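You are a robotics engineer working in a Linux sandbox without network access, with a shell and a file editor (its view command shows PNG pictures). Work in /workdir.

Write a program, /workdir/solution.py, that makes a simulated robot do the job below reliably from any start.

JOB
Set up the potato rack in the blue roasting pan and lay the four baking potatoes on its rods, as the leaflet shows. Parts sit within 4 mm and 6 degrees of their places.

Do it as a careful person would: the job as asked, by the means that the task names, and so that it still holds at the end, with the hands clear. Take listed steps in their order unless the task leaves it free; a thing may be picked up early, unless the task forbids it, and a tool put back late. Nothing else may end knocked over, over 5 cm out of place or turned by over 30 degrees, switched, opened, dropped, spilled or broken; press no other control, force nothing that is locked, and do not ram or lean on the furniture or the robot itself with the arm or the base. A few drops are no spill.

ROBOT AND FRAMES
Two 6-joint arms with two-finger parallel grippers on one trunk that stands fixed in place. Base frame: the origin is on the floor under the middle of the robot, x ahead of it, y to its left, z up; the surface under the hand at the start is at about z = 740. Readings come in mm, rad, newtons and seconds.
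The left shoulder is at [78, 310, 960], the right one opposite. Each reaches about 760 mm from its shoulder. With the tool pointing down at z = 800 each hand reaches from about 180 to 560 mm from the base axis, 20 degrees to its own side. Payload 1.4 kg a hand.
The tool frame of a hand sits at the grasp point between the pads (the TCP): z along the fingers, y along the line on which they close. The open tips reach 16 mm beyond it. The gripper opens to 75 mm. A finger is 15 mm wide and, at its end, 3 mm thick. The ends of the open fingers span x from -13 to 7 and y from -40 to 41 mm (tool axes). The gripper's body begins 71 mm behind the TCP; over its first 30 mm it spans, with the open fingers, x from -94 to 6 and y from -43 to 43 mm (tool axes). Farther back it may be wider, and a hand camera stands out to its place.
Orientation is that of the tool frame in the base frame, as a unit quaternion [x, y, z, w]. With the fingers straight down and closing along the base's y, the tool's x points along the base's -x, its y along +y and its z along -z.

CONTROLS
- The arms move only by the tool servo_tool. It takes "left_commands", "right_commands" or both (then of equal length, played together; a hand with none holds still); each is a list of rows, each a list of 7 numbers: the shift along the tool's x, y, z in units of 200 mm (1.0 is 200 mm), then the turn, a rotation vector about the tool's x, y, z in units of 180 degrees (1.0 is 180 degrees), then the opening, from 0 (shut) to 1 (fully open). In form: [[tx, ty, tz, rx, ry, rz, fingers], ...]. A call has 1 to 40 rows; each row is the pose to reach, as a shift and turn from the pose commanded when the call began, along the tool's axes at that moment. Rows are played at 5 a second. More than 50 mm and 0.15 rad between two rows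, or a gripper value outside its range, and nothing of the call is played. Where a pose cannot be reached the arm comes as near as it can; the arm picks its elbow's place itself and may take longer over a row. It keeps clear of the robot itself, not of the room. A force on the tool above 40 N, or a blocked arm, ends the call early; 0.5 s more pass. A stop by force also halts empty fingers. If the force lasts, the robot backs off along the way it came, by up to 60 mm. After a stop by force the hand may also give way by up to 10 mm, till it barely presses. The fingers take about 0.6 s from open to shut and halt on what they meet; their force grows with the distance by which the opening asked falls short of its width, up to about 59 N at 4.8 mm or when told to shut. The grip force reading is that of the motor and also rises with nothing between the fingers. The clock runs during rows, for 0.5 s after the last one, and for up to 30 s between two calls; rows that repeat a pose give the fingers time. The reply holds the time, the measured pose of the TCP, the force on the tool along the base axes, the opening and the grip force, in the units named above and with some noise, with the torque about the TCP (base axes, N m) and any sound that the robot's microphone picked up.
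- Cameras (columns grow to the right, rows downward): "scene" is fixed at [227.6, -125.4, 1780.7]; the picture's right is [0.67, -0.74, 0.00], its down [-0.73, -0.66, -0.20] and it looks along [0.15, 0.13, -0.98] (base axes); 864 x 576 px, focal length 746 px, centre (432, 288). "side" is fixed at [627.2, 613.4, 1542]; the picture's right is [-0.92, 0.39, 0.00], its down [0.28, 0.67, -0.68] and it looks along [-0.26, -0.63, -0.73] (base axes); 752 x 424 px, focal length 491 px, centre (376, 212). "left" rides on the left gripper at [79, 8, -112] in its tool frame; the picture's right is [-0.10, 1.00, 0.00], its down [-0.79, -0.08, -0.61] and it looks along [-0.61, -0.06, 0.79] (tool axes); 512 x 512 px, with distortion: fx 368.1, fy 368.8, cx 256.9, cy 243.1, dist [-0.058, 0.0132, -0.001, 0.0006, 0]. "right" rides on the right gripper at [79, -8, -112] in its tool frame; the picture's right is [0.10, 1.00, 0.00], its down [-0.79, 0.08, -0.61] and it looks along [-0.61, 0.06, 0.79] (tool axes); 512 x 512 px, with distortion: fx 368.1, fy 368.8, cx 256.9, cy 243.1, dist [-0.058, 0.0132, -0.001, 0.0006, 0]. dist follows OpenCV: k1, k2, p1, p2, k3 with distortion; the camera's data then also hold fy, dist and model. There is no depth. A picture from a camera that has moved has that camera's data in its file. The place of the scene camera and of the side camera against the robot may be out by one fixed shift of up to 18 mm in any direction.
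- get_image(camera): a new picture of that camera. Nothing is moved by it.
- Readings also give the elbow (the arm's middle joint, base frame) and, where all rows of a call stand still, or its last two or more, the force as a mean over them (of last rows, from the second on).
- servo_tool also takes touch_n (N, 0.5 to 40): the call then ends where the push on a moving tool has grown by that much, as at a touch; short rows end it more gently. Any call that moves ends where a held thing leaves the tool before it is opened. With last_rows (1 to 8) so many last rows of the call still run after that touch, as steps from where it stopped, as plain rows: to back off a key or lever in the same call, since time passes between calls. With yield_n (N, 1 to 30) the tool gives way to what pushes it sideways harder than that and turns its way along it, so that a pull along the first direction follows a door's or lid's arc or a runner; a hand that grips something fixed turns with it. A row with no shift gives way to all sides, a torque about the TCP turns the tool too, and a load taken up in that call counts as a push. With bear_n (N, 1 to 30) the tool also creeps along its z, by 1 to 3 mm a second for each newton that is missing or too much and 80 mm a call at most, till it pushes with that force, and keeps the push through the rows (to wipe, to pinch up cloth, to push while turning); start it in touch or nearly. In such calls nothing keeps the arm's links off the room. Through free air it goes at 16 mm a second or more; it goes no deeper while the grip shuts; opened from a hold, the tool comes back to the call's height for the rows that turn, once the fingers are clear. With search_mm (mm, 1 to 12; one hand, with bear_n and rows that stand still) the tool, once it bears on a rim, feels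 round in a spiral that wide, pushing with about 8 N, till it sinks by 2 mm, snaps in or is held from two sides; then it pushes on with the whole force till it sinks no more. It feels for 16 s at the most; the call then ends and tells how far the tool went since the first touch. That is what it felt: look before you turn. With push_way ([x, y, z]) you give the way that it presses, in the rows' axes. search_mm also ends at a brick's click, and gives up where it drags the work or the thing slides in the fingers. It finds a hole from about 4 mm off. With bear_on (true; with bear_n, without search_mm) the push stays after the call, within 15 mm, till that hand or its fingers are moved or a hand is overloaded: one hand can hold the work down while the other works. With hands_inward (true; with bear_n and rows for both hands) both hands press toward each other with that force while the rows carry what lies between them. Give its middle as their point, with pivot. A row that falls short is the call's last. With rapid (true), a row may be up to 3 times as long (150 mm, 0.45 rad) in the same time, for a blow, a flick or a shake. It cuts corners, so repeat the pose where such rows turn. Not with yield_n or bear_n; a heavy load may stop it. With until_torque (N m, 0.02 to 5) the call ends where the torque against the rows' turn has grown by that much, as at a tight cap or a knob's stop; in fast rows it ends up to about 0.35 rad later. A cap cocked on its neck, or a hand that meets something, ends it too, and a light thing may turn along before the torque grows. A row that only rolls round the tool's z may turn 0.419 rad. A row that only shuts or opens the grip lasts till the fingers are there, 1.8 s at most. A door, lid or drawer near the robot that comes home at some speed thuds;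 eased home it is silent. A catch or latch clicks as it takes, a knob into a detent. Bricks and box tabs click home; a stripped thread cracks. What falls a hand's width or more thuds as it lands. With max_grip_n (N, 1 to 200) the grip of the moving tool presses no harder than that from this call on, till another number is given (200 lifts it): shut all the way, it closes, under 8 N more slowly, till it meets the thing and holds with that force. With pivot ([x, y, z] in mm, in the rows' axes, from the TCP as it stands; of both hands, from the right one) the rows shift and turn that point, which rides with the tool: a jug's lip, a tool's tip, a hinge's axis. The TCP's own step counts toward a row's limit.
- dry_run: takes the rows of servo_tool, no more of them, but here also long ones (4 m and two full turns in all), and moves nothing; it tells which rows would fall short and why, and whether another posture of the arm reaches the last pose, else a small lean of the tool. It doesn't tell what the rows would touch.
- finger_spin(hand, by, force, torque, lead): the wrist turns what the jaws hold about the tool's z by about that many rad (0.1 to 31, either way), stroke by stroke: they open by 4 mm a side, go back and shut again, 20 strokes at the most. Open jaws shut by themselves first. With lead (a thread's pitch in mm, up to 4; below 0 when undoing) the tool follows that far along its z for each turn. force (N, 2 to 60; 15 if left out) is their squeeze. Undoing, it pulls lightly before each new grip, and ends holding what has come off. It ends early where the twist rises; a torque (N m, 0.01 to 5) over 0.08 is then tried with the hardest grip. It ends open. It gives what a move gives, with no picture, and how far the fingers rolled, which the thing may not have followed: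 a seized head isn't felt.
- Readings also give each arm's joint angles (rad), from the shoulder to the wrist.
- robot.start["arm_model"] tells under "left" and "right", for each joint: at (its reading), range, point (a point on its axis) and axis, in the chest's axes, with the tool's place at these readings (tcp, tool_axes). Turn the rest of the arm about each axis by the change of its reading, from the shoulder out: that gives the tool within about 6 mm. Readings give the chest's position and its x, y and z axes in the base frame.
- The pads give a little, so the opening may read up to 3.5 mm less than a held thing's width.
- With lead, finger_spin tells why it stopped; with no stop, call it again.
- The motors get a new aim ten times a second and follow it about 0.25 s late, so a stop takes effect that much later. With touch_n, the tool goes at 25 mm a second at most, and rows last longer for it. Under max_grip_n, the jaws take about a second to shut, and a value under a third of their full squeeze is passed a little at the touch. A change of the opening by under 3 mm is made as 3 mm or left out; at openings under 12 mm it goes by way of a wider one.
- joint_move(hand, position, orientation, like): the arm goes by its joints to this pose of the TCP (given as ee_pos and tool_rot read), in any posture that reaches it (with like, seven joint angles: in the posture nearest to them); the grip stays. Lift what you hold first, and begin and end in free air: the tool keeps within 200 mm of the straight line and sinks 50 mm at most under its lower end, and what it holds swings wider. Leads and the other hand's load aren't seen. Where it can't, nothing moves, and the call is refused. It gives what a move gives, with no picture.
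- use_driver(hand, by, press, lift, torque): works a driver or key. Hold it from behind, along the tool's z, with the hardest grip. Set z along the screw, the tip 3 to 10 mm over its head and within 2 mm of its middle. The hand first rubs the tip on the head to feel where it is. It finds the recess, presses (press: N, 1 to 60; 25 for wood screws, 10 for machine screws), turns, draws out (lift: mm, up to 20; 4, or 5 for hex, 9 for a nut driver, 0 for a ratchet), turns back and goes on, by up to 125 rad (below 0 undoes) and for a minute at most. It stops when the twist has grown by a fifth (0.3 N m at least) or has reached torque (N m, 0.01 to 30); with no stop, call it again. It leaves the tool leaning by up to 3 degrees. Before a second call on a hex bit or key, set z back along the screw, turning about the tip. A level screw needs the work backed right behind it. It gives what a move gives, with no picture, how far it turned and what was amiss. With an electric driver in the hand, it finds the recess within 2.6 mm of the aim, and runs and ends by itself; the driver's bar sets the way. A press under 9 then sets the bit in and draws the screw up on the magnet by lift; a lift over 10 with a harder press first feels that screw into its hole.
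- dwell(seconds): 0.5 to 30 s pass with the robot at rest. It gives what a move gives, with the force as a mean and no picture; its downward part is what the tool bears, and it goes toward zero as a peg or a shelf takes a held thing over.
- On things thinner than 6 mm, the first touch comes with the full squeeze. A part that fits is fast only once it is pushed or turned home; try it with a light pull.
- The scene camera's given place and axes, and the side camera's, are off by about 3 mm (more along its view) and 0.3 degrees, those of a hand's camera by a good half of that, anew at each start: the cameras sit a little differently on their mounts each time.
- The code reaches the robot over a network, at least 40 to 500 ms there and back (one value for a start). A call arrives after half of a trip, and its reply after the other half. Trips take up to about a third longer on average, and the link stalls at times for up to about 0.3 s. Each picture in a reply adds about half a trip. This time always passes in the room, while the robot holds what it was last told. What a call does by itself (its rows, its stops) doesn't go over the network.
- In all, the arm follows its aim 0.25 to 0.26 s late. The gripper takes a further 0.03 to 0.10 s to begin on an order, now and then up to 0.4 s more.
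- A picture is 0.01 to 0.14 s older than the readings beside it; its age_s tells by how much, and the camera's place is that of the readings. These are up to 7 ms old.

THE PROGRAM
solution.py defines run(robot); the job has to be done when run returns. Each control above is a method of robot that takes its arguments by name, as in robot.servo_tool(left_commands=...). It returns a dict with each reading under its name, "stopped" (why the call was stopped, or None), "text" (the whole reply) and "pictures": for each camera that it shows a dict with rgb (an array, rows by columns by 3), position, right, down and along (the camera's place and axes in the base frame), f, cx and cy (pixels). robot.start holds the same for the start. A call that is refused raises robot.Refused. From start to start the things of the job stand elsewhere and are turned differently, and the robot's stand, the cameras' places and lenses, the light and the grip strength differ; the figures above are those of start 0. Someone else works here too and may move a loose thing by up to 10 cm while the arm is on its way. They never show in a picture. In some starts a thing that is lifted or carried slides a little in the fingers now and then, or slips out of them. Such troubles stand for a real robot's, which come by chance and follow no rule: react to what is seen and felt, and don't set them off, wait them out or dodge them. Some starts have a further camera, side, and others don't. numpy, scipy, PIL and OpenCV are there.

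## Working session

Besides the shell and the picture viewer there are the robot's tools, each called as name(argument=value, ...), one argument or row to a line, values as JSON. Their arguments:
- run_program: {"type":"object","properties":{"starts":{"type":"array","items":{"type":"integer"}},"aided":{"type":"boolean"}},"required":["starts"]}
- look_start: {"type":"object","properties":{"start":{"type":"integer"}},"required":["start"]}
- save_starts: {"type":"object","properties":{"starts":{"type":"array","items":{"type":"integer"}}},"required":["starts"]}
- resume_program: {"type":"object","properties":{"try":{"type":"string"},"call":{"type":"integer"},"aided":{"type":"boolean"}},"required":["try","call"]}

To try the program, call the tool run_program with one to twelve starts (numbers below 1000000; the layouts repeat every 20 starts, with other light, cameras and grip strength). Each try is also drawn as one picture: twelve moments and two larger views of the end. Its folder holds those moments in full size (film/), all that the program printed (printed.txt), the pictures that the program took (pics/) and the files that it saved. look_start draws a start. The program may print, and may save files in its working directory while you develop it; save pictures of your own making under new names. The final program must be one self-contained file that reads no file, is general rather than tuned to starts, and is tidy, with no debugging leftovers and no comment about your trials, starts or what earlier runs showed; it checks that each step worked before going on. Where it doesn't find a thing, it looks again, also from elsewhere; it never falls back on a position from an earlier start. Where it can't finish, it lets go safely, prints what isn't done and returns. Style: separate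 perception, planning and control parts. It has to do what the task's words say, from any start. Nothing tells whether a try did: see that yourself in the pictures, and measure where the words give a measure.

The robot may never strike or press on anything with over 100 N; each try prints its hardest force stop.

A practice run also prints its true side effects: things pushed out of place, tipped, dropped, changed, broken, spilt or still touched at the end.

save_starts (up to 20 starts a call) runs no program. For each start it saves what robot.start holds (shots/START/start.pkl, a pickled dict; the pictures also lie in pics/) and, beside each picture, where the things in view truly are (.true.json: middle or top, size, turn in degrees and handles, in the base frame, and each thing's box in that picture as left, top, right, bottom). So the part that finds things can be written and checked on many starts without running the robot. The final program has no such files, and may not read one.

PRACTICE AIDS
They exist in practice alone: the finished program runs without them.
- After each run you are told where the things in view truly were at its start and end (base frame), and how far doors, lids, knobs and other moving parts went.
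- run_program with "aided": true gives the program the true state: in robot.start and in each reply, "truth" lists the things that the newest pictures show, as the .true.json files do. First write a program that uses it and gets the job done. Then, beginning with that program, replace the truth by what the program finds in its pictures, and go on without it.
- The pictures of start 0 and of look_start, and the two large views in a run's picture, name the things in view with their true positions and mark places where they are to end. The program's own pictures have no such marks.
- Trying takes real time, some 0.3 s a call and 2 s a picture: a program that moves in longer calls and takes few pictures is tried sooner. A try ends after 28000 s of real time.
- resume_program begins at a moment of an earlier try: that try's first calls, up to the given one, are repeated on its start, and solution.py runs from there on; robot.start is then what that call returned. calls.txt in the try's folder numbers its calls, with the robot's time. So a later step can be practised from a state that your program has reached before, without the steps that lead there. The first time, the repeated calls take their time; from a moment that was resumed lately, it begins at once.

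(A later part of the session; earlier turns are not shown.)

```bash
cd /workdir && cat src/60_job.py
```

```text
# ======================================================================================
# THE JOB
#
# A step can be run again after trouble, and then goes on from the state that it finds.
# ======================================================================================

Load = collections.namedtuple("Load", "name width force weight balls")


class Step:
    PATIENCE = 5

    def __init__(self, station, name):
        self.station, self.name = station, name

    @property
    def place(self):
        return self.station.place


class FindThings(Step):
    PATIENCE = 3

    def run(self):
        self.station.find_things()
        note('chi',self.station.calibration.solve(),'pan',tw(self.place.pan.pose),true('pan'))


class FitPart(Step):
    """Takes a part from its store, or from where it lies loose, and puts it in its seat in the pan."""

    PATIENCE = 6
    PART = LOAD = OPENING = NEAR_ENOUGH = None

    def __init__(self, station, name, hand, key, seat):
        super().__init__(station, name)
        self.arm, self.key, self.seat = station.arms[hand], key, seat

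    def run(self):
        arm, place, fitted = self.arm, self.place, self.place.fitted[self.PART]
        self.station.park(arm.other)
        if self.key not in fitted and arm.held is None:
            found = self.find_loose() if arm.other.held is None else []
            for k in found:
                if self.PART.apart(place.loose[k], place.pan.pose @ self.seat) < self.NEAR_ENOUGH:
                    place.loose.pop(k)
                    fitted.append(self.key)
                    return
            self.fetch(found)
        if self.key not in fitted:
            self.put()
        if not self.check():
            fitted.remove(self.key)
            place.loose.append(place.pan.pose @ self.seat)
            raise Trouble("the %s isn't seen to be in its seat" % self.LOAD.name)

    def find_loose(self):
        """Looks for the loose parts, and returns the numbers of those that it finds."""
        place, found = self.place, []
        for k, last in enumerate(place.loose):
            T = self.station.find_loose(last)
            if T is not None:
                place.loose[k] = T
                found.append(k)
        place.refresh()
        return found

    def pick_up(self, arm, found, turns, grips, opening, load):
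        """Picks up one of the loose parts, if that arm's fingers can get at it with one of these grips."""
        for k in found:
            way = plan_grip(arm.plan, self.place.solids(), [self.place.loose[k] @ pose(R) for R in turns], grips, opening)
            note('grip plan',arm.hand,way and tw(way[1]@inv(pose(DOWN))))
            if way is not None:
                T, grip = way
                arm.fingers(opening)
                arm.travel(T @ grip @ shift(0, 0, -50))
                arm.line(T @ grip @ shift(0, 0, -9))
                arm.settle(np.eye(4), T @ grip @ shift(0, 0, -9), spread(2, 1.2, 2, 2, 2, 2))
                arm.line(T @ grip @ shift(0, 0, 1), 4, False)
                arm.take(inv(grip), load)
                self.lift(arm, k)
                return True
        return False

    def take_stored(self, grip, above, tolerance):
        arm, place, store = self.arm, self.place, self.place.store[self.PART]
        if not place.stored[self.PART]:
            raise Trouble("no %s is to be found that the fingers can get at" % self.LOAD.name)
        source = facing(place.stored[self.PART][0], (0.5, -SIDE[arm.hand], 0))
        arm.fingers(self.OPENING)
        source = self.station.approach(arm, store, lifted(source @ grip, above)) @ source
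        arm.line(source @ grip)
        arm.settle(inv(grip), source, tolerance)
        store.touched()
        place.stored[self.PART].pop(0)
        place.loose.append(source)
        arm.take(inv(grip), self.LOAD)
        self.lift(arm, -1)

    def lift(self, arm, k):
        self.place.loose.pop(k)
        self.place.refresh()
        arm.rise(50)

    def seated(self):
        self.place.fitted[self.PART].append(self.key)
        self.place.refresh()

    def fetch(self, found):
        raise NotImplementedError

    def put(self):
        raise NotImplementedError

    def check(self):
        raise NotImplementedError


class SetPlate(FitPart):
    """Stands a plate in the pan's slots on the side of the arm.

    A plate that has fallen over is pinched across its width by the other hand, and passed on.
    """

    PART, OPENING, NEAR_ENOUGH = PLATE, 30, 12
    GRIP = (-38, 0, 36)
    LOAD = Load("plate", 4.4, 200, 0.45, box_balls((-80, 0, 0), (80, 0, 52), 3))
    NEAR_CORNER, FAR_CORNER = shift(-76, 0, 0), shift(76, 0, 0)

    def __init__(self, station, hand):
        super().__init__(station, "the %s plate" % hand, hand, SIDE[hand], plate_seat(SIDE[hand]))
        self.side = SIDE[hand]

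    def run(self):
        super().run()
        self.arm.fingers(0)

    def grips(self, *poses):
        """The grips on a plate's top with which the arm comes to its seat, and to these poses, with ease."""
        poses += (self.place.pan.pose @ self.seat,)
        pitches = [pitch for pitch in (20, 23, 26, 30)
                   if all(self.arm.plan.strain(lifted(T @ grasp(pitch, 0, self.GRIP), 45)) == 0 for T in poses)]
        return [shift(0, 0, up) @ grasp(pitch, 0, self.GRIP) for up in (0, 8, 14) for pitch in pitches + [34]]

    def pinches(self):
        """The grips across a plate's width from which the other hand can pass it to this one."""
        places = [(38, self.side), (-38, 1), (-38, -1), (68, self.side), (-68, 1), (-68, -1)]
        ways = itertools.product((10, 14, 15.5), (0, 10, -10, 20, -20), (0, 12), places)
        return [pose(rot_x(90 * face), (x, 0, 26)) @ grasp(pitch, roll, (0, 0, 0)) @ shift(0, 0, -back)
                for back, roll, pitch, (x, face) in ways]

    def fetch(self, found):
        arm, ends = self.arm, (rot_z(0), rot_z(180))
        if arm.other.held is not None:
            self.take_over()
        elif self.pick_up(arm, found, ends, self.grips(), self.OPENING, self.LOAD):
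            pass
        elif self.pick_up(arm.other, found, ends, self.pinches(), 64, self.LOAD._replace(width=52)):
            self.take_over()
        else:
            source = self.place.holder.pose @ flat_pose(-24 * self.side, 0, 6, -90 * self.side)
            self.take_stored(self.grips(source)[0], 55, spread(2, 1, 2, 1, 1, 0.7))
        self.track(arm.look())

    def take_over(self):
        """Takes the plate by its top from the other hand, at the end that is away from that hand's fingers."""
        arm, giver, grip = self.arm, self.arm.other, self.grips()[0]
        giver.hold(giver.held @ pose(rot_z(0 if inv(giver.held)[0, 3] > 0 else 180)))
        arm.fingers(44)
        T = plan_meeting(giver.plan, arm.plan, giver.held, grip)
        if T is None:
            raise Trouble("the hands have no place to pass the plate")
        giver.travel(T @ inv(giver.held))
        T = giver.tool @ giver.held
        arm.travel(T @ grip @ shift(0, 0, -60))
        fit = fit_shape([PLATE], [giver.look(), arm.look().with_hand()], T, spread(3, 3, 3, 10, 4, 4), (16, 10, 6, 4, 3, 2))
        note('meeting',len(VIEWS),T[:3,3],giver.angles/DEG,arm.angles/DEG,fit.count,round(fit.share,2),tw(inv(T)@fit.pose))
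        T = fit.pose if fit.good(100, 0.55) else T
        arm.line(T @ grip @ shift(0, 0, -35))
        arm.line(T @ grip)
        arm.settle(inv(grip), T, spread(2, 1.5, 2, 2, 2, 2))
        arm.take(inv(grip), self.LOAD)
        arm.origin = giver.origin @ giver.held @ grip
        giver.let_go(66)
        giver.line(giver.tool @ shift(0, 0, -50))
        self.station.park(giver)

    def track(self, view):
        """Finds how the plate sits in the fingers."""
        arm, calibration = self.arm, self.station.calibration
        view, tool = view.with_hand(), calibration.tool(view)
        view.pose = calibration.camera(view)
        for far, aside in itertools.product((10, 22), (0, 1.5, -1.5, 3, -3)):
            T = PLATE_EDGE_ON.search(view, tool @ arm.held @ shift(0, aside, 0), self.GRIP, far, far)
            fit = fit_shape([PLATE_EDGE_ON], [view], T, spread(1, 0.7, 1, 0.3, 1, 0.3), (3, 2, 2))
            if fit.good(100, 0.6):
                note('plate in hand',view.index,fit.count,round(fit.share,2),tw(inv(tool@arm.held@shift(*self.GRIP))@fit.pose@shift(*self.GRIP)))
                arm.hold(inv(tool) @ fit.pose)
                return
        raise Trouble("the plate isn't where the fingers took it")

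    def see_slots(self):
        view = self.arm.look()
        self.track(view)
        pan = self.place.see_pan(view.without(apply(self.arm.tool @ self.arm.held, PLATE_EDGE_ON.vertices)))
        if pan is None:
            raise Trouble("the pan isn't where it was")
        return pan

    def put(self):
        """Lowers the plate's near corner into its slot, then the far one."""
        arm, tolerance = self.arm, spread(1.2, 0.35, 4, 1.2, 0.7, 0.2)
        arm.travel(lifted(self.place.pan.pose @ self.seat @ inv(arm.held), 60))
        pan = self.see_slots()
        for aside, yaw in ((0, 0), (0, 0), (0, 0.45), (0, -0.45), (0.8, 0), (-0.8, 0), (0, 0.9), (0, -0.9)):
            entry = self.seat @ shift(2, aside, POST_TOP - PAN_FLOOR) @ self.NEAR_CORNER
            entry = entry @ pose(rot_z(yaw) @ rot_y(-4.5))
            arm.line(arm.above(arm.held @ self.NEAR_CORNER, pan @ entry, 10))
            for _ in range(6):
                pan = self.see_slots()
                if arm.settle(arm.held @ self.NEAR_CORNER, pan @ entry, tolerance, 10):
                    break
            note('aligned',_,tw(inv(pan@self.seat)@arm.tool@arm.held@shift(0,0,26)),rel_true('notched',arm))
            self.place.pan.touched()
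            if self.sink(pan):
                break
            arm.line(lifted(arm.tool, 25), 6, False)
        else:
            raise Trouble("the plate doesn't go into its slots")
        arm.line(pan @ self.seat @ shift(0, 0, -2) @ inv(arm.held), 4, False)
        note('seated',tw(inv(pan@self.seat)@arm.tool@arm.held),arm.reply[arm.hand+'_contact_force'])
        self.seated()
        arm.let_go(22)
        arm.rise(45)

    def sink(self, pan):
        """Sinks the plate till both corners are between their posts; False if it comes to rest on them."""
        def height():
            plate = inv(pan) @ self.arm.tool @ self.arm.held
            return max((plate @ corner)[2, 3] for corner in (self.NEAR_CORNER, self.FAR_CORNER))

        for press in (0, 2, 5, 9):
            came = self.arm.sink(self.arm.held @ self.FAR_CORNER, min(height() - POST_TOP + 7, 16), press)
            if height() < POST_TOP - 4:
                self.track(self.arm.look())
            note('  sunk',round(came,1),round(height(),1))
            if height() < POST_TOP - 3.5:
                return True
            if press and came < 1.5:
                break
        return False

    def check(self):
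        for yaw in (60, 35, 85):
            middle = apply(self.place.pan.pose @ self.seat, (0, 0, 30))
            view = self.station.look_at(self.arm, middle, -yaw * self.side, 10, 230, 18)
            pan = self.place.see_pan(view)
            plate = None if pan is None else self.place.see_plate(view, pan, self.side)
            note('left',plate is not None and tw(inv(pan@self.seat)@plate),rel_true('notched',self.arm))
            if plate is not None and np.abs(to_twist(inv(pan @ self.seat) @ plate) / spread(3, 3, 3, 4, 2, 2)).max() < 1:
                return True
        return False


class LayRod(FitPart):
    """Lays a rod in a pair of notches."""

    PART, OPENING, NEAR_ENOUGH = ROD, 24, 7
    LOAD = Load("rod", 7.4, 200, 0.4, box_balls((-122, 0, -6), (122, 0, 6), 6))
    GRIPS = [grasp(30, 0, (x, 0, z)) for z in (4.3, 8, 11.5) for x in (-49, -42, -60)]

    def __init__(self, station, number, x):
        super().__init__(station, "rod %d" % number, "right", x, rod_seat(x))
        self.x = x

    def fetch(self, found):
        turns = [rot_z(yaw) @ rot_x(roll) for roll in (0, 12, -12, 25, -25) for yaw in (0, 180)]
        if not self.pick_up(self.arm, found, turns, self.GRIPS, 22, self.LOAD):
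            self.take_stored(self.GRIPS[0], 50, spread(2, 1, 1.5, 2, 1, 1))
        self.track(self.arm.look())

    def track(self, view):
        """Finds how the rod sits in the fingers, and returns the view with the rod blanked out."""
        arm, calibration = self.arm, self.station.calibration
        tool, view.pose = calibration.tool(view), calibration.camera(view)
        fit = fit_held_rod(view, tool @ arm.held)
        note('rod in hand',view.index,fit.count,round(fit.share,2),tw(inv(tool@arm.held@shift(-49,0,0))@fit.pose@shift(-49,0,0)))
        if fit.good(25, 0.55):
            arm.hold(inv(tool) @ fit.pose)
        head, shaft = RodHead(-1).vertices, corners((-116, -4, -4), (122, 4, 4))
        return view.without(apply(tool @ arm.held, head)).without(apply(tool @ arm.held, shaft))

    def stand_off(self):
        """Looks at the pan from above and behind the notches, and returns the pan's pose."""
        arm, place = self.arm, self.place
        raised = arm.plan.leaning(lifted(place.pan.pose @ self.seat @ shift(-70, 0, 0), 75), arm.held)
        arm.travel(raised @ inv(arm.held))
        view = self.track(arm.look())
        pan = place.see_pan(view)
        note('pan seen',view.index,pan is not None and tw(inv(self.place.pan.pose)@pan))
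        if pan is None and place.see_plate(view, place.pan.pose, SIDE[arm.hand]) is None:
            raise Trouble("the pan isn't where it was")
        return place.pan.pose if pan is None else pan

    def see_notches(self):
        """The pose of a rod that lies in the notches, going by the plate under the camera."""
        view, side, pan = self.track(self.arm.look()), SIDE[self.arm.hand], self.place.pan.pose
        plate = self.place.see_plate(view, pan, side)
        if plate is None:
            raise Trouble("the plate isn't where it was")
        near, expected, far = (apply(T, (self.x, 0, ROD_SEAT - PAN_FLOOR))
                               for T in (plate, pan @ plate_seat(side), pan @ plate_seat(-side)))
        note('plate seen',view.index,near-expected)
        way = unit((far + (near - expected) / 2 - near) * [1, 1, 0])
        return flat_pose(*(near + 110 * way), np.arctan2(way[1], way[0]) / DEG)

    def put(self):
        """Sinks the rod along the shoulder's arc: centred lengthwise where its heads pass the plates'
        tops, and sideways where its shaft enters the notches."""
        arm, tolerance, lead = self.arm, spread(1, 1.0, 3, 3, 0.5, 0.4), np.zeros(2)
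        notches = self.stand_off() @ self.seat
        lean = inv(notches) @ arm.plan.leaning(notches, arm.held)
        arm.travel(arm.above(arm.held, lifted(notches @ lean, 3.5), 35))
        for _ in range(5):
            arm.line(arm.above(arm.held, lifted(notches @ lean, 3.5), 18))
            for _ in range(5):
                notches, point = self.see_notches(), arm.held @ inv(lean)
                arc = arm.chain.jacobian(arm.angles, notches)[:3, 1]
                if arm.settle(point, notches @ shift(*(lead - arc[:2] / arc[2] * [10, 4]), 3.5), tolerance, 18):
                    break
            note('aligned',_,round(tw(lean)[3]),tw(inv(notches)@arm.tool@point),rel_true('rack rod',arm))
            self.place.pan.touched(0.7)
            self.sink(point, notches)
            notches = self.see_notches()
            near, far = apply(inv(notches) @ arm.tool @ arm.held, [(-110, 0, 0), (110, 0, 0)])
            note('sunk',near+[110,0,0],far-[110,0,0],rel_true('rack rod',arm))
            if max(near[2], far[2]) < 6.5:
                break
            lead = np.clip((lead - (near + far)[:2] / 2) / 2, -1.5, 1.5)
        else:
            raise Trouble("the rod doesn't go into its notches")
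        self.seated()
        arm.let_go(18)
        arm.line(arm.tool @ shift(0, 0, -30))
        arm.line(arm.tool @ shift(12, 0, -35), 25)

    def sink(self, point, notches):
        """Sinks the rod till it is just above the bottom of the notches, or rests on something."""
        press = 0.0
        while press < 7:
            height = (inv(notches) @ self.arm.tool @ point)[2, 3]
            if height < 2.5:
                break
            came = self.arm.sink(point, height - 1, press)
            note('  sank',round(height,1),round(came,1),press)
            press += 2.0 if came > 1 else 3.0

    def check(self):
        """Looks across the rack, from where a rod that lies too high shows as out of line."""
        for yaw in (15, 35):
            pan = self.place.pan.pose
            view = self.station.look_at(self.arm, apply(pan, (0, 0, ROD_SEAT)), heading(pan) + yaw, 14, 260, 14)
            seen = self.place.see_pan(view)
            note('left',seen is not None,rel_true('rack rod',self.arm))
            if self.place.see_rod(view, pan if seen is None else seen, self.x):
                return True
        return False


class LayPotatoes(Step):
    """Lays the potatoes on the rods, the far row first, and anew where one doesn't lie as it should.

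    A potato that no arm can bring to its place in one go is handed on at the last place.
    """

    PATIENCE = 12
    PLACES = ((38, -52), (38, 52), (-38, -52), (-38, 52))
    RELAY = PLACES[-1]
    LOAD = Load("potato", 52, 18, 1.0, box_balls((-44, 0, -24), (44, 0, 24), 24))
    BALANCE = pose(rot_z(0.7) @ rot_x(1.2) @ rot_y(2.2), (-0.4, -0.2, 0))

    def __init__(self, station):
        super().__init__(station, "the potatoes")
        self.move = None
        self.lays, self.failures = collections.Counter(), collections.Counter()
        self.leads = collections.defaultdict(lambda: np.zeros(2))

    def run(self):
        if self.move is not None:
            self.failures[self.move.hand, self.move.place, self.move.pitch] += 1
        if self.place.in_hand is not None:
            self.lay(self.move)
        for potato in self.place.potatoes:
            if not potato.known:
                self.inspect(potato)
        while True:
            for x in sorted({place[0] for place in self.place.laid}):
                self.check_row(x)
            if self.next_move() is None:
                break
            for move in iter(self.next_move, None):
                note('MOVE',move.hand,self.place.potatoes.index(move.potato),move.place,'pitch',move.pitch,'roll',move.roll,'cost',round(move.cost,1))
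                self.move = move
                self.take(move)
                self.lay(move)
                self.check_row(move.place[0])
                self.learn(move)
        missing = sum(place not in self.place.laid for place in self.PLACES)
        askew = sum(not potato.fits for potato in self.place.laid.values())
        if missing or askew:
            raise Trouble("%d not on the rods, %d lying askew" % (missing, askew))

    # ---- what to do next

    def learn(self, move):
        """Notes how to lead the aim, along the rods and across them, if this potato has to be laid here again."""
        lying = inv(self.place.pan.pose) @ move.potato.pose
        roll = np.arcsin(lying[2, 1]) / DEG - 1 if move.roll == 0 else 0
        self.leads[move.hand, move.place, move.potato] -= [(lying[1, 3] - move.place[1]) / 2, np.clip(roll / 6, -0.5, 0.5)]

    def next_move(self):
        laid, loose = self.place.laid, [potato for potato in self.place.potatoes if not potato.place]
        empty = [place for place in self.PLACES[:3] if place not in laid]
        row = [place for place in empty if place[0] == empty[0][0]]
        askew = [([potato], [place], 0) for place, potato in laid.items() if not potato.fits and self.lays[place] < 10]
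        if row and self.RELAY in laid:
            choices = [([laid[self.RELAY]], row, 0)] + askew
        else:
            choices = askew + [(loose, row, 0)] + [(loose, [self.RELAY], 15)] * (self.RELAY not in laid)
        for strain, (potatoes, places, roll) in itertools.product((0.45, 0.65, 0.85), choices):
            move = self.best_move(potatoes, places, roll, strain)
            if move is not None:
                return move
        return None

    def best_move(self, potatoes, places, most_roll, most_strain):
        def cost(move):
            in_the_way = len(places) > 1 and move.place[1] * SIDE[move.hand] > 0
            awkward = move.place == self.RELAY and upright(move.potato.pose, (1, 0, 0))[2, 1] > 0
            return move.cost + 1.5 * in_the_way - 0.6 * awkward - 2 * move.potato.on_rack

        moves = []
        for arm, potato, place in itertools.product(self.station.arms.values(), potatoes, places):
            seat = facing(self.place.pan.pose @ potato_seat(place), (0, -SIDE[arm.hand], 0))
            moves.append(plan_potato(arm.plan, potato, place, seat, most_roll, most_strain, self.failures))
        return min(filter(None, moves), key=cost, default=None)

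    # ---- looking

    def inspect(self, potato):
        """Gets to know a potato that has only been seen from afar."""
        arm = self.station.arms["left" if potato.pose[1, 3] > 0 else "right"]
        self.station.park(arm.other)
        height = POTATO_SEAT if potato.on_rack else POTATO_HEIGHT
        potato.pose = lifted(potato.pose, self.station.calibration.table + height - potato.pose[2, 3])
        for yaw in (0, -35 * SIDE[arm.hand]):
            view = self.station.look_at(arm, potato.pose[:3, 3], yaw, 10, 200, 16)
            T=potato.pose #dev
            if potato.recognise(view, self.place.others(potato)):
                note('inspect',view.index,tw(inv(T)@potato.pose))
                self.place.refresh()
                return
        raise Trouble("a potato isn't where it was")

    def follow(self, view, potato, T, doubt):
        found = potato.follow(view, self.place.others(potato), T, doubt)
        note('potato',view.index,found,tw(inv(T)@potato.pose))
        return found

    def see(self, arm, potato, doubt):
        view = arm.look()
        if not self.follow(view, potato, potato.pose, doubt):
            raise Trouble("the potato isn't where it was")
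        potato.skin.learn(view, potato.pose)
        return view

    def track(self, arm, potato):
        """Finds how the potato sits in the fingers, and returns the view with it blanked out."""
        view = arm.look()
        tool = self.station.calibration.tool(view)
        if not self.follow(view, potato, tool @ arm.held, spread(3, 3, 3, 6, 3, 3)):
            raise Trouble("the potato isn't where the fingers took it")
        arm.hold(inv(tool) @ potato.pose)
        return view.without(potato.vertices)

    def see_rack(self, view, rack, doubt):
        """A better pose of the rack, unless the potatoes hide too much of it."""
        seen = self.place.see_rack(view, rack, doubt)
        return rack if seen is None else seen

    def check_row(self, x):
        """Looks whether the potatoes on one pair of rods lie as they should, or still do."""
        pan = self.place.pan.pose
        arm = self.station.arms["left" if pan[1, 3] > 0 else "right"]
        self.station.park(arm.other)
        arm.fingers(0)
        target = apply(pan, (x, 0, POTATO_SEAT))
        view = self.station.look_at(arm, target, heading(pan) - 10 * SIDE[arm.hand], 5, 230, 19)
        rack = self.place.see_rack(view, pan, spread(4, 4, 3, 0.5, 0.5, 0.7))
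        if rack is None:
            raise Trouble("the rack isn't where it was")
        for place, potato in self.place.laid.items():
            if place[0] != x:
                continue
            if not self.follow(view, potato, rack @ inv(pan) @ potato.pose, spread(3, 2, 0.7, 6, 1.5, 2)):
                potato.place = None
                raise Trouble("a potato isn't where it was laid")
            lying = inv(rack) @ potato.pose
            error = to_twist(inv(potato_seat(place)) @ upright(lying @ POTATO_AXES, (0, 1, 0)))
            potato.pose = pan @ lying
            distance, angle = (6.0, 5.5) if potato.fits else (2.8, 5.0)
            potato.fits = norm(error[:2] * [1, 0.5]) < distance and norm(error[3:] * [1, 0.7, 1]) < angle * DEG
            note('laid',view.index,place,tw(inv(facing(pan@potato_seat(place),potato.pose[:3,0]))@potato.pose)[3:],lying[:3,3]-potato_seat(place)[:3,3],potato.fits,rel_place(place))

    # ---- handling

    def take(self, move):
        arm, potato, grip = self.station.arms[move.hand], move.potato, move.grip
        self.station.park(arm.other)
        arm.fingers(68)
        arm.travel(potato.pose @ grip @ POTATO_APPROACH)
        self.see(arm, potato, spread(6, 6, 4, 2, 1, 2))
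        arm.line(potato.pose @ grip @ shift(0, 0, -35), 20)
        arm.line(potato.pose @ grip, 8)
        view = self.see(arm, potato, spread(1, 1, 1, 0.5, 0.5, 0.5))
        close_up = Skin()
        close_up.learn(view, potato.pose)
        arm.settle(inv(grip), potato.pose, spread(2, 1.2, 1.5, 1.5, 2, 1.5))
        held = inv(arm.tool) @ potato.pose
        arm.take(shift(0, -held[1, 3], 0) @ held, self.LOAD)
        potato.place, potato.fits, potato.close_up, self.place.in_hand = None, False, close_up, potato
        self.place.refresh()
        arm.rise(50)
        self.track(arm, potato)

    def over_plate(self, arm, aim, place):
        """A potato's pose above and behind its aim, in which the camera sees the nearest plate past it."""
        def row_angle(T):
            _, down, ahead = apply(inv(T @ inv(arm.held) @ arm.mount), (place[0], np.copysign(110, place[1]), 55))
            return np.arctan2(-down, ahead) / DEG

        poses = [shift(0, 60 * SIDE[arm.hand], height) @ aim for height in range(50, 140, 5)]
        return self.place.pan.pose @ min(poses, key=lambda T: abs(row_angle(T) - 24))

    def lay(self, move):
        arm, potato, place = self.station.arms[move.hand], move.potato, move.place
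        along, across = np.clip(self.leads[arm.hand, place, potato], [-4, -1.2], [4, 1.2])
        seat = shift(0, along, 0) @ facing(potato_seat(place), (0, -SIDE[arm.hand], 0))
        turn = inv(arm.held) @ pose(DOWN) @ upright(pose(DOWN) @ arm.held, (1, 0, 0))
        aim = seat @ pose(rot_x(move.roll)) @ inv(turn) @ self.BALANCE @ shift(0, across, 0)
        aside = self.over_plate(arm, aim, place) @ turn
        arm.travel(arm.plan.leaning(aside, arm.held @ turn, 0.05) @ inv(arm.held @ turn))
        rack = self.see_rack(self.track(arm, potato), self.place.pan.pose, spread(4, 3, 3, 0.5, 0.5, 0.5))
        arm.travel(arm.above(arm.held, rack @ aim, 35))
        rack = self.see_rack(self.track(arm, potato), rack, spread(2.5, 0.4, 2, 0.2, 0.3, 0.3))
        rack = self.lower(arm, potato, rack, aim)
        potato.pose = arm.tool @ arm.held
        potato.place, self.place.in_hand = place, None
        self.lays[place] += 1
        arm.let_go(arm.opening + 6)
        arm.fingers(66)
        self.follow(arm.look(), potato, potato.pose, spread(3, 3, 3, 10, 3, 3))
        note('settled',tw(turn@inv(rack@seat)@potato.pose),rel_place(place))
        potato.pose, potato.close_up = self.place.pan.pose @ inv(rack) @ potato.pose, None
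        self.place.pan.touched(0.7)
        self.place.refresh()
        arm.line(arm.tool @ shift(0, 0, -50))

    def lower(self, arm, potato, rack, aim):
        """Sinks the potato to just above the rods, anew if it strays from midway between them."""
        tolerance = spread(1.2, 0.6, 2.5, 1.5, 1.5, 1.0)
        for tries in range(5):
            arm.line(arm.above(arm.held, rack @ aim, 8))
            for _ in range(6):
                rack = self.see_rack(self.track(arm, potato), rack, spread(1.5, 0.4, 1, 0.15, 0.2, 0.2))
                if arm.settle(arm.held, rack @ aim, tolerance, 7):
                    break
            note('aligned',_,round(arm.angles[2]/DEG),arm.miss(arm.held, rack @ aim, tolerance, 7)[0]*tolerance/spread(1,1,1,1,1,1))
            for _ in range(2):
                height = (inv(rack) @ arm.tool @ arm.held)[2, 3] - POTATO_SEAT
                if height > 2.0:
                    arm.sink(arm.held, height - 0.8)
            error = to_twist(inv(rack @ aim) @ arm.tool @ arm.held) / spread(1.8, 0.9, 4, 2.5, 3, 1.4)
            note('sunk',tw(inv(rack@aim)@arm.tool@arm.held))
            if np.abs(error).max() < 1 + 0.2 * tries:
                return rack
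        raise Trouble("the potato doesn't come down between the rods")


def run(robot):
    station = Station(robot)
    steps = [FindThings(station, "finding the things"), SetPlate(station, "right"), SetPlate(station, "left"),
             *(LayRod(station, number, x) for number, x in enumerate((-21, -55, 55, 21), 1)), LayPotatoes(station)]
    while steps and station.attempt(steps[0]):
        steps.pop(0)
    station.stand_down()
    print("Not done: %s." % ", ".join(step.name for step in steps) if steps else "The job is done.")
    return station #dev
```

```bash
cd /workdir && cat src/55_station.py src/50_arm.py
```

```text
class Station:
    """The two arms and what they know of the table; finds the things, at the start and after trouble."""

    LANDMARKS = ("pan", "holder", "rest")

    def __init__(self, robot):
        self.robot, self.room = robot, Room()
        self.calibration = Calibration({hand: Chain(robot.start, hand) for hand in HANDS})
        self.arms = {hand: Arm(robot, hand, self.calibration, self.room) for hand in HANDS}
        self.arms["left"].other, self.arms["right"].other = self.arms["right"], self.arms["left"]
        self.scene_shift = np.eye(4)
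        self.place = self.surveyed = self.first_overview = None

    def overview(self):
        view = View("scene", self.robot.get_image(camera="scene")["pictures"]["scene"])
        view.pose = self.scene_shift @ view.given
        return view

    def park(self, arm):
        T = pose(DOWN, (280, 440 * SIDE[arm.hand], 960))
        if norm(to_twist(inv(T) @ arm.tool) * [1, 1, 1, 100, 100, 100]) > 25:
            arm.travel(T)

    def look_at(self, arm, target, yaw, pitch, distance, row_angle, gap=25.0):
        """Takes a picture of a point from as near to the given way as the arm can."""
        arm.plan.other_arm = arm.other.plan.balls(arm.other.angles)
        changes = itertools.product((0, 12, -12, 25, -25, 45, -45), (0, 8, -8, 16, -16, 26), (0, -25, 30, 60))
        changes = sorted((abs(a) / 15 + abs(b) / 8 + abs(c) / 25, a, b, c) for a, b, c in changes)
        T = arm.plan.cheapest(((cost, aim_camera(arm.mount, target, yaw + a, pitch + b, distance + c, row_angle))
                               for cost, a, b, c in changes), gap)
        if T is None:
            raise Trouble("the %s arm has no place to look from" % arm.hand)
        arm.travel(T)
        return arm.look()

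    def look_round(self, enough):
        """Surveys the table from above and, till enough is found, through the hands' cameras."""
        overview = self.overview()
        found = survey(overview)
        if self.place is None:
            self.first_overview = overview
        for hand, y in (("left", 280), ("left", 40), ("right", -40), ("right", -300)):
            arm = self.arms[hand]
            if not enough(found) and arm.held is None:
                found = survey(self.look_at(arm, (500, y, TABLE_Z), 0, 0, 360, 10, 60), found)
                self.park(arm)
        return found

    def find_things(self):
        self.room.boxes, self.place = {}, None
        self.room.put(("unknown",), shift(0, 0, TABLE_Z), (300, -700, 0), (800, 500, 100))
        for arm in self.arms.values():
            arm.fingers(0)
            self.park(arm)
        found = self.look_round(lambda found: all(found[name] is not None for name in self.LANDMARKS))
        for name in self.LANDMARKS:
            if found[name] is None:
                raise Trouble("the %s isn't to be seen" % name)
        place = Workplace(self.calibration, self.room, found)
        for arm in self.arms.values():
            self.calibrate(arm, place)
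            self.park(arm)
        error = place.pan.pose @ inv(found["pan"])
        self.scene_shift = error @ self.scene_shift
        self.surveyed = {name: error @ found[name] for name in self.LANDMARKS}
        place.rest.moved_to(self.surveyed["rest"])
        place.potatoes = [Potato(error @ T) for T in found["potatoes"]]
        place.refresh()
        self.place = place

    def calibrate(self, arm, place):
        """Looks at the pan and the holder from several sides, coming nearer as the arm's errors become known."""
        ways = [(20, 0, 330, 0.1), (55, 5, 310, 0.25), (90, 15, 280, 0.4), (25, 25, 240, 0.1),
                (0, 5, 330, 0.1), (40, 15, 300, 0.1), (70, 5, 330, 0.2), (10, 20, 280, 0.1)]
        seen = 0
        for yaw, pitch, distance, share in ways:
            target = (1 - share) * place.pan.pose[:3, 3] + share * place.holder.pose[:3, 3] + [0, 0, 20]
            view = self.look_at(arm, target, -SIDE[arm.hand] * yaw, pitch, distance, 12, (70, 50, 40, 35)[seen])
            if place.pan.sight(view) is not None or place.pan.find_again(view) is not None:
                place.holder.sight(view)
                place.refresh()
                seen += 1
            if seen == 4:
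                return
        raise Trouble("the %s hand's camera doesn't find the pan" % arm.hand)

    def locate(self, arm, landmark):
        """Takes a closer look at a landmark that is known only from afar."""
        if landmark.vague:
            self.park(arm.other)
            view = self.look_at(arm, landmark.pose[:3, 3], heading(landmark.pose), 5, 340, 9)
            if landmark.sight(view) is None and landmark.find_again(view) is None:
                raise Trouble("the %s isn't to be seen" % landmark.name)
            self.place.refresh()

    def approach(self, arm, landmark, T):
        """Brings the tool to a pose in a landmark's frame, and returns the landmark's pose as seen from there."""
        self.locate(arm, landmark)
        arm.travel(landmark.pose @ T)
        seen = landmark.sight(arm.look())
        if seen is None and not self.place.loose:
            raise Trouble("the %s isn't where it was" % landmark.name)
        return landmark.pose if seen is None else seen

    def find_loose(self, last):
        """Looks for a loose part near where it was last, from above and then from three sides; None if in vain."""
        place, part, overview = self.place, self.place.due, self.overview()
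        likely = NewEdges(place.beside_rack(overview), self.first_overview, last[:3, 3], 250).likeliest(part, 6)
        note('likely',[(round(float(s),2),T[:3,3].round().tolist()) for s,T in likely[:3]],last[:3,3])
        for T in [T for score, T in likely[:1] if score > 0.25] + [last]:
            middle = apply(T, part.middle)
            arm = self.arms["left" if middle[1] > 0 else "right"]
            arm.fingers(0)
            views = [self.look_at(arm, middle, -SIDE[arm.hand] * yaw, 0, 310, 15, 35) for yaw in (0, 50, 100)]
            self.park(arm)
            found = fit_loose(part, views, [T for _, T in likely] + [last], overview.eye, place.accounted_for(part))
            if found is not None:
                note('found loose',views[0].index,tw(inv(place.pan.pose)@found@shift(*part.middle)),rel_near('notched' if part is PLATE else 'rack rod',apply(found,part.middle)))
                return found
        return None

    def withdraw(self):
        """Brings both hands up and out of the way, with whatever they still hold."""
        for arm in self.arms.values():
            lost = arm.pause()
            if lost is not None and self.place.in_hand is None:
                self.place.lose(lost)
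            if arm.tool[2, 3] < TABLE_Z + 130:
                arm.rise(50)
        for arm in self.arms.values():
            self.park(arm)

    def take_stock(self):
        """Looks where the things are now, as some may have been moved or dropped."""
        place, held = self.place, self.place.in_hand
        if not any(arm.held is not None for arm in self.arms.values()):
            held = place.in_hand = None
        found = self.look_round(lambda found: len(found["potatoes"]) + (held is not None) >= 4)
        for name in self.LANDMARKS:
            before, landmark = self.surveyed[name], getattr(place, name)
            if found[name] is not None:
                self.surveyed[name] = now = facing(found[name], before[:3, 0])
                if norm(to_twist(inv(before) @ now) * [1, 1, 0, 0, 0, 100]) > 6:
                    note('MOVED',name,tw(inv(before)@now))
                    landmark.moved_to(now)
                    continue
            landmark.touched(2.5)
        potatoes = [] if held is None else [held]
        for T in found["potatoes"]:
            laid = [potato for potato in place.laid.values() if norm(potato.pose[:2, 3] - T[:2, 3]) < 10]
            potatoes.append(laid[0] if laid else Potato(T))
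        place.potatoes = potatoes[:4]
        place.refresh()
        self.locate(min(self.arms.values(), key=lambda arm: arm.held is not None), place.pan)

    def attempt(self, step):
        """Runs a step, and after trouble takes stock and runs it again. Returns whether it got done."""
        for tries in range(step.PATIENCE):
            try:
                if tries:
                    self.withdraw()
                if tries and self.place is not None:
                    self.take_stock()
                step.run()
                return True
            except (Trouble, self.robot.Refused) as trouble:
                print("Trouble with %s: %s" % (step.name, trouble))
                note('TROUBLE',step.name,trouble,len(VIEWS))
        return False

    def stand_down(self):
        """Puts back what a hand still holds, and parks the arms."""
        for arm in self.arms.values():
            with contextlib.suppress(Trouble, self.robot.Refused):
                arm.pause()
                if arm.held is not None:
                    with contextlib.suppress(Trouble):
                        arm.travel(lifted(arm.origin, 45))
                        arm.line(arm.origin, 3, False)
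                    arm.let_go(min(arm.opening + 14, 75))
        with contextlib.suppress(Trouble, self.robot.Refused):
            self.withdraw()


# ======================================================================================
# CONTROL
# ======================================================================================

class Trouble(Exception):
    """A step didn't go as planned."""


class Arm:
    """Drives one arm by its joints, allowing for their friction and play."""

    LAG = np.array([0.22, 0.95, 0.45, 0.42, 0.35, 0.35]) * DEG
    GIVE = np.array([0, 0.65, 2.1, 4.4, 4.4, 0]) * DEG / 1000
    SCATTER = np.array([0.08, 0.2, 0.25, 0.22, 0.14, 0.14]) * DEG

    def __init__(self, robot, hand, calibration, room):
        self.robot, self.hand, self.calibration = robot, hand, calibration
        self.chain, self.plan = calibration.chains[hand], Planner(hand, calibration, room)
        self.other = self.held = self.origin = None
        self.balls, self.weight, self.width = np.zeros((0, 4)), 0.0, 0.0
        self.slack, self.droop, self.push = np.zeros(6), np.zeros(6), np.zeros(6)
        self.reply = robot.start
        self.readings = self._read(robot.start)
        self.aim = self.readings.copy()
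        self.grip = 1.0
        self.mounts = [inv(self.chain.forward(self.readings)) @ View(hand, robot.start["pictures"][hand]).given]

    # ---- what the arm knows of itself

    @property
    def angles(self):
        return self.calibration.angles(self.hand, self.readings, self.slack)

    @property
    def tool(self):
        return self.chain.forward(self.angles)

    @property
    def opening(self):
        return self.reply[self.hand + "_gripper_width"]

    @property
    def mount(self):
        first = self.mounts[0]
        return first @ from_twist(np.median([to_twist(inv(first) @ m) for m in self.mounts], axis=0))

    def _read(self, reply):
        """The joint readings, made finer by the reading of the tool's place."""
        q = np.array(reply[self.hand + "_joint angles"])[Chain.JOINTS]
        place = self.chain.forward(q)[:3, 3]
        J = self.chain.jacobian(q, shift(*place))[:3]
        miss = np.array(reply[self.hand + "_ee_pos"]) - place
        return q + J.T @ np.linalg.solve(J @ J.T + 250 ** 2 * np.eye(3), miss)

    def _moved_to(self, readings):
        play = np.maximum(self.calibration.play(self.hand), 0.03 * DEG)
        self.slack = np.clip(self.slack + (readings - self.readings) / play, -1, 1)
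        self.readings = readings

    def look(self):
        view = View(self.hand, self.robot.get_image(camera=self.hand)["pictures"][self.hand])
        if len(self.mounts) < 25:
            self.mounts.append(inv(self.chain.forward(self.readings)) @ view.given)
        readings = self.chain.inverse(view.given @ inv(self.mount), self.readings)
        if readings is not None:
            self._moved_to(readings)
        view.ride(self.readings, self.slack, self.mount, self.opening)
        view.pose = self.calibration.camera(view)
        return view

    def hold(self, held):
        """Notes the pose of a part in the tool's frame."""
        self.held, self.plan.load = held, moved_balls(held, self.balls)

    def take(self, held, load):
        """Shuts the fingers on a part that is expected at this pose in the tool's frame."""
        self.fingers(0, load.force)
        if self.opening < 0.6 * load.width:
            raise Trouble("the fingers missed the %s" % load.name)
        self.balls, self.weight, self.width, self.origin = load.balls, load.weight, self.opening, self.tool
        self.hold(held)

    def let_go(self, opening):
        self.held, self.weight, self.width, self.plan.load = None, 0.0, 0.0, np.zeros((0, 4))
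        self.fingers(opening)

    def pause(self):
        """Waits till all is at rest, and frees the fingers of what they aren't known to hold.

        If what they held has left them, returns the pose at which it should be.
        """
        self.reply = self.robot.dwell(seconds=1.5)
        if self.opening < 0.6 * self.width:
            lost = self.tool @ self.held
            self.let_go(0)
            return lost
        if self.held is None and self.opening > self.plan.opening + 2.5:
            self.fingers(min(self.opening + 14, 75))
        return None

    def sag(self):
        """By how much the aims have to lead the joints for the weight of the arm and its load."""
        return self.droop + self.weight * self.GIVE * self.chain.jacobian(self.readings, shift(*self.tool[:3, 3]))[2]

    # ---- moves

    def _play(self, aims, **options):
        """Sends joint aims as rows, in as many calls as that takes."""
        for k in range(0, len(aims), 40):
            origin, part = inv(self.chain.forward(self.aim)), aims[k:k + 40]
            twists = [to_twist(origin @ self.chain.forward(aim)) for aim in part]
            rows = [[*(t[:3] / 200).tolist(), *(t[3:] / np.pi).tolist(), float(self.grip)] for t in twists]
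            self.reply = self.robot.servo_tool(**{self.hand + "_commands": rows}, **options)
            self.aim = part[-1]
            if self.reply["stopped"] or "as far as the arm can" in self.reply["text"]:
                self._moved_to(self._read(self.reply))
                self.aim = self.readings.copy()
                raise Trouble("the move ended early: %s" % (self.reply["stopped"] or "out of reach"))
            if self.opening < 0.6 * self.width:
                raise Trouble("what the %s hand held has left it" % self.hand)

    def follow(self, path, learn=True):
        """Goes through a list of true joint angles, each aim leading its joint by the joint's lag."""
        offsets, play = self.calibration.offsets(self.hand), self.calibration.play(self.hand)
        at, way, turned_at, aims, sag = self.angles, np.zeros(6), self.readings, [], self.sag()
        for q in path:
            moves = np.abs(q - at) > 0.04 * DEG
            turned_at = np.where(moves & (np.sign(q - at) * way < 0), at - offsets + play * way, turned_at)
            way, at = np.where(moves, np.sign(q - at), way), np.where(moves, q, at)
            wanted = np.where(way != 0, at - offsets + play * way, self.readings)
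            aims.append(wanted + sag + self.LAG * way + self.push * (self.push * way > 0))
        self._play(self._within_limits(aims) + [aims[-1]])
        self._moved_to(turned_at)
        self._moved_to(self._read(self.reply))
        if learn:
            went = (self.readings - turned_at) * way > 0.08 * DEG
            gain = np.interp(self.readings[2], [45 * DEG, 65 * DEG], [0.1, 0.35])
            self.droop += gain * went * (self.aim - self.readings - sag - self.LAG * way)
            self.push = (~went) * way * (np.abs(self.push) * (self.push * way > 0) + 0.12 * DEG)

    def _within_limits(self, aims):
        """The same aims, with more in between wherever two lie too far apart for one row."""
        rows = [self.aim]
        for aim in aims:
            way = to_twist(inv(self.chain.forward(rows[-1])) @ self.chain.forward(aim))
            count = int(max(norm(way[:3]) / 45, norm(way[3:]) / 0.135)) + 1
            rows += [rows[-1] + (aim - rows[-1]) * k / count for k in range(1, count + 1)]
        return rows[1:]

    def travel(self, T, step=36.0):
        """Goes to a pose by a way that is clear of everything."""
        self.plan.other_arm = self.other.plan.balls(self.other.angles)
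        waypoints = self.plan.route(self.angles, T)
        if waypoints is None:
            raise Trouble("no free way for the %s arm" % self.hand)
        path = [q for a, b in zip([self.angles] + waypoints, waypoints) for q in self.plan.between(a, b, step)]
        before = path[-2] if len(path) > 1 else self.angles
        self.follow(path[:-1] + [before + (path[-1] - before) * t for t in (0.6, 0.9, 1.0)])

    def line(self, T, step=12.0, learn=True):
        path = self.plan.straight(self.angles, T, step)
        if path is None:
            raise Trouble("the %s arm can't reach there" % self.hand)
        self.follow(path, learn)

    def rise(self, height):
        """Goes straight up or, where the arm is stretched too far for that, up by the shoulder's turn."""
        path = self.plan.straight(self.angles, lifted(self.tool, height), 12)
        self.follow(path or self.plan.between(self.angles, self.plan.raised(self.angles, self.tool, height), 12))

    def above(self, point, goal, height):
        """The tool's pose from which the shoulder's turn will sink a frame on the tool onto its goal."""
        q = self.plan.angles(goal @ inv(point), 0.02, self.angles)
        if q is None:
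            raise Trouble("the %s arm can't reach there" % self.hand)
        return self.chain.forward(self.plan.raised(q, goal, height))

    def miss(self, point, goal, tolerance, hover=None):
        """How far a frame on the tool is from its goal, in tolerances, and how each joint changes that.

        A frame that is to hover above the goal is judged where the shoulder's turn will sink it to.
        """
        frame = self.tool @ point
        error, J = to_twist(inv(frame) @ goal), self.chain.jacobian(self.angles, frame)
        if hover is not None:
            up = goal[:3, 2] @ frame[:3, :3]
            height, climb = -up @ error[:3], up @ J[:3]
            error, J = error + J[:, 1] * height / climb[1], J - np.outer(J[:, 1], climb) / climb[1]
            error[2], J[2] = hover - height, climb
        return error / tolerance, J / tolerance[:, None]

    def settle(self, point, goal, tolerance, hover=None):
        """Nudges the joints that do most good until a frame on the tool is near enough its goal.

        Returns whether it was near enough already.
        """
        for nudges in range(6):
            error, J = self.miss(point, goal, tolerance, hover)
            if np.abs(error).max() < (1.0 if nudges else 1.25):
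                return not nudges
            error, best = error - np.clip(error, -0.25, 0.25), (np.inf, None)
            for used in itertools.product((0, 1), repeat=6):
                A = J * used
                change = np.linalg.solve(A.T @ A + np.eye(6) / (3 * DEG) ** 2, A.T @ error)
                cost = norm(error - A @ change) ** 2 + norm(A * self.SCATTER) ** 2 + norm(change / (3 * DEG)) ** 2
                if any(used) and cost < best[0]:
                    best = (cost, change)
            self.follow([self.angles + best[1]])
        return False

    def sink(self, point, depth, press=0.0):
        """Lowers a frame on the tool by the shoulder alone, so that no other joint can jump.

        The shoulder's aim goes on by `press` mm. Returns how far the frame has come down.
        """
        frame, count = self.tool @ point, 3 + int((depth + press) / 4)
        depths = np.linspace(1 / count, 1, count) * (depth + press)
        self.follow([self.plan.raised(self.angles, frame, -depth) for depth in depths], learn=False)
        return frame[2, 3] - (self.tool @ point)[2, 3]

    def fingers(self, opening, force=None):
        """Opens or shuts the fingers where the hand is. A gentle grip takes longer to shut."""
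        self.grip, self.plan.opening = opening / 75, opening
        options = {"max_grip_n": force} if force else {}
        self._play([self.readings + self.sag()] * (7 if force and force < 100 else 2), **options)
        self._moved_to(self._read(self.reply))
```

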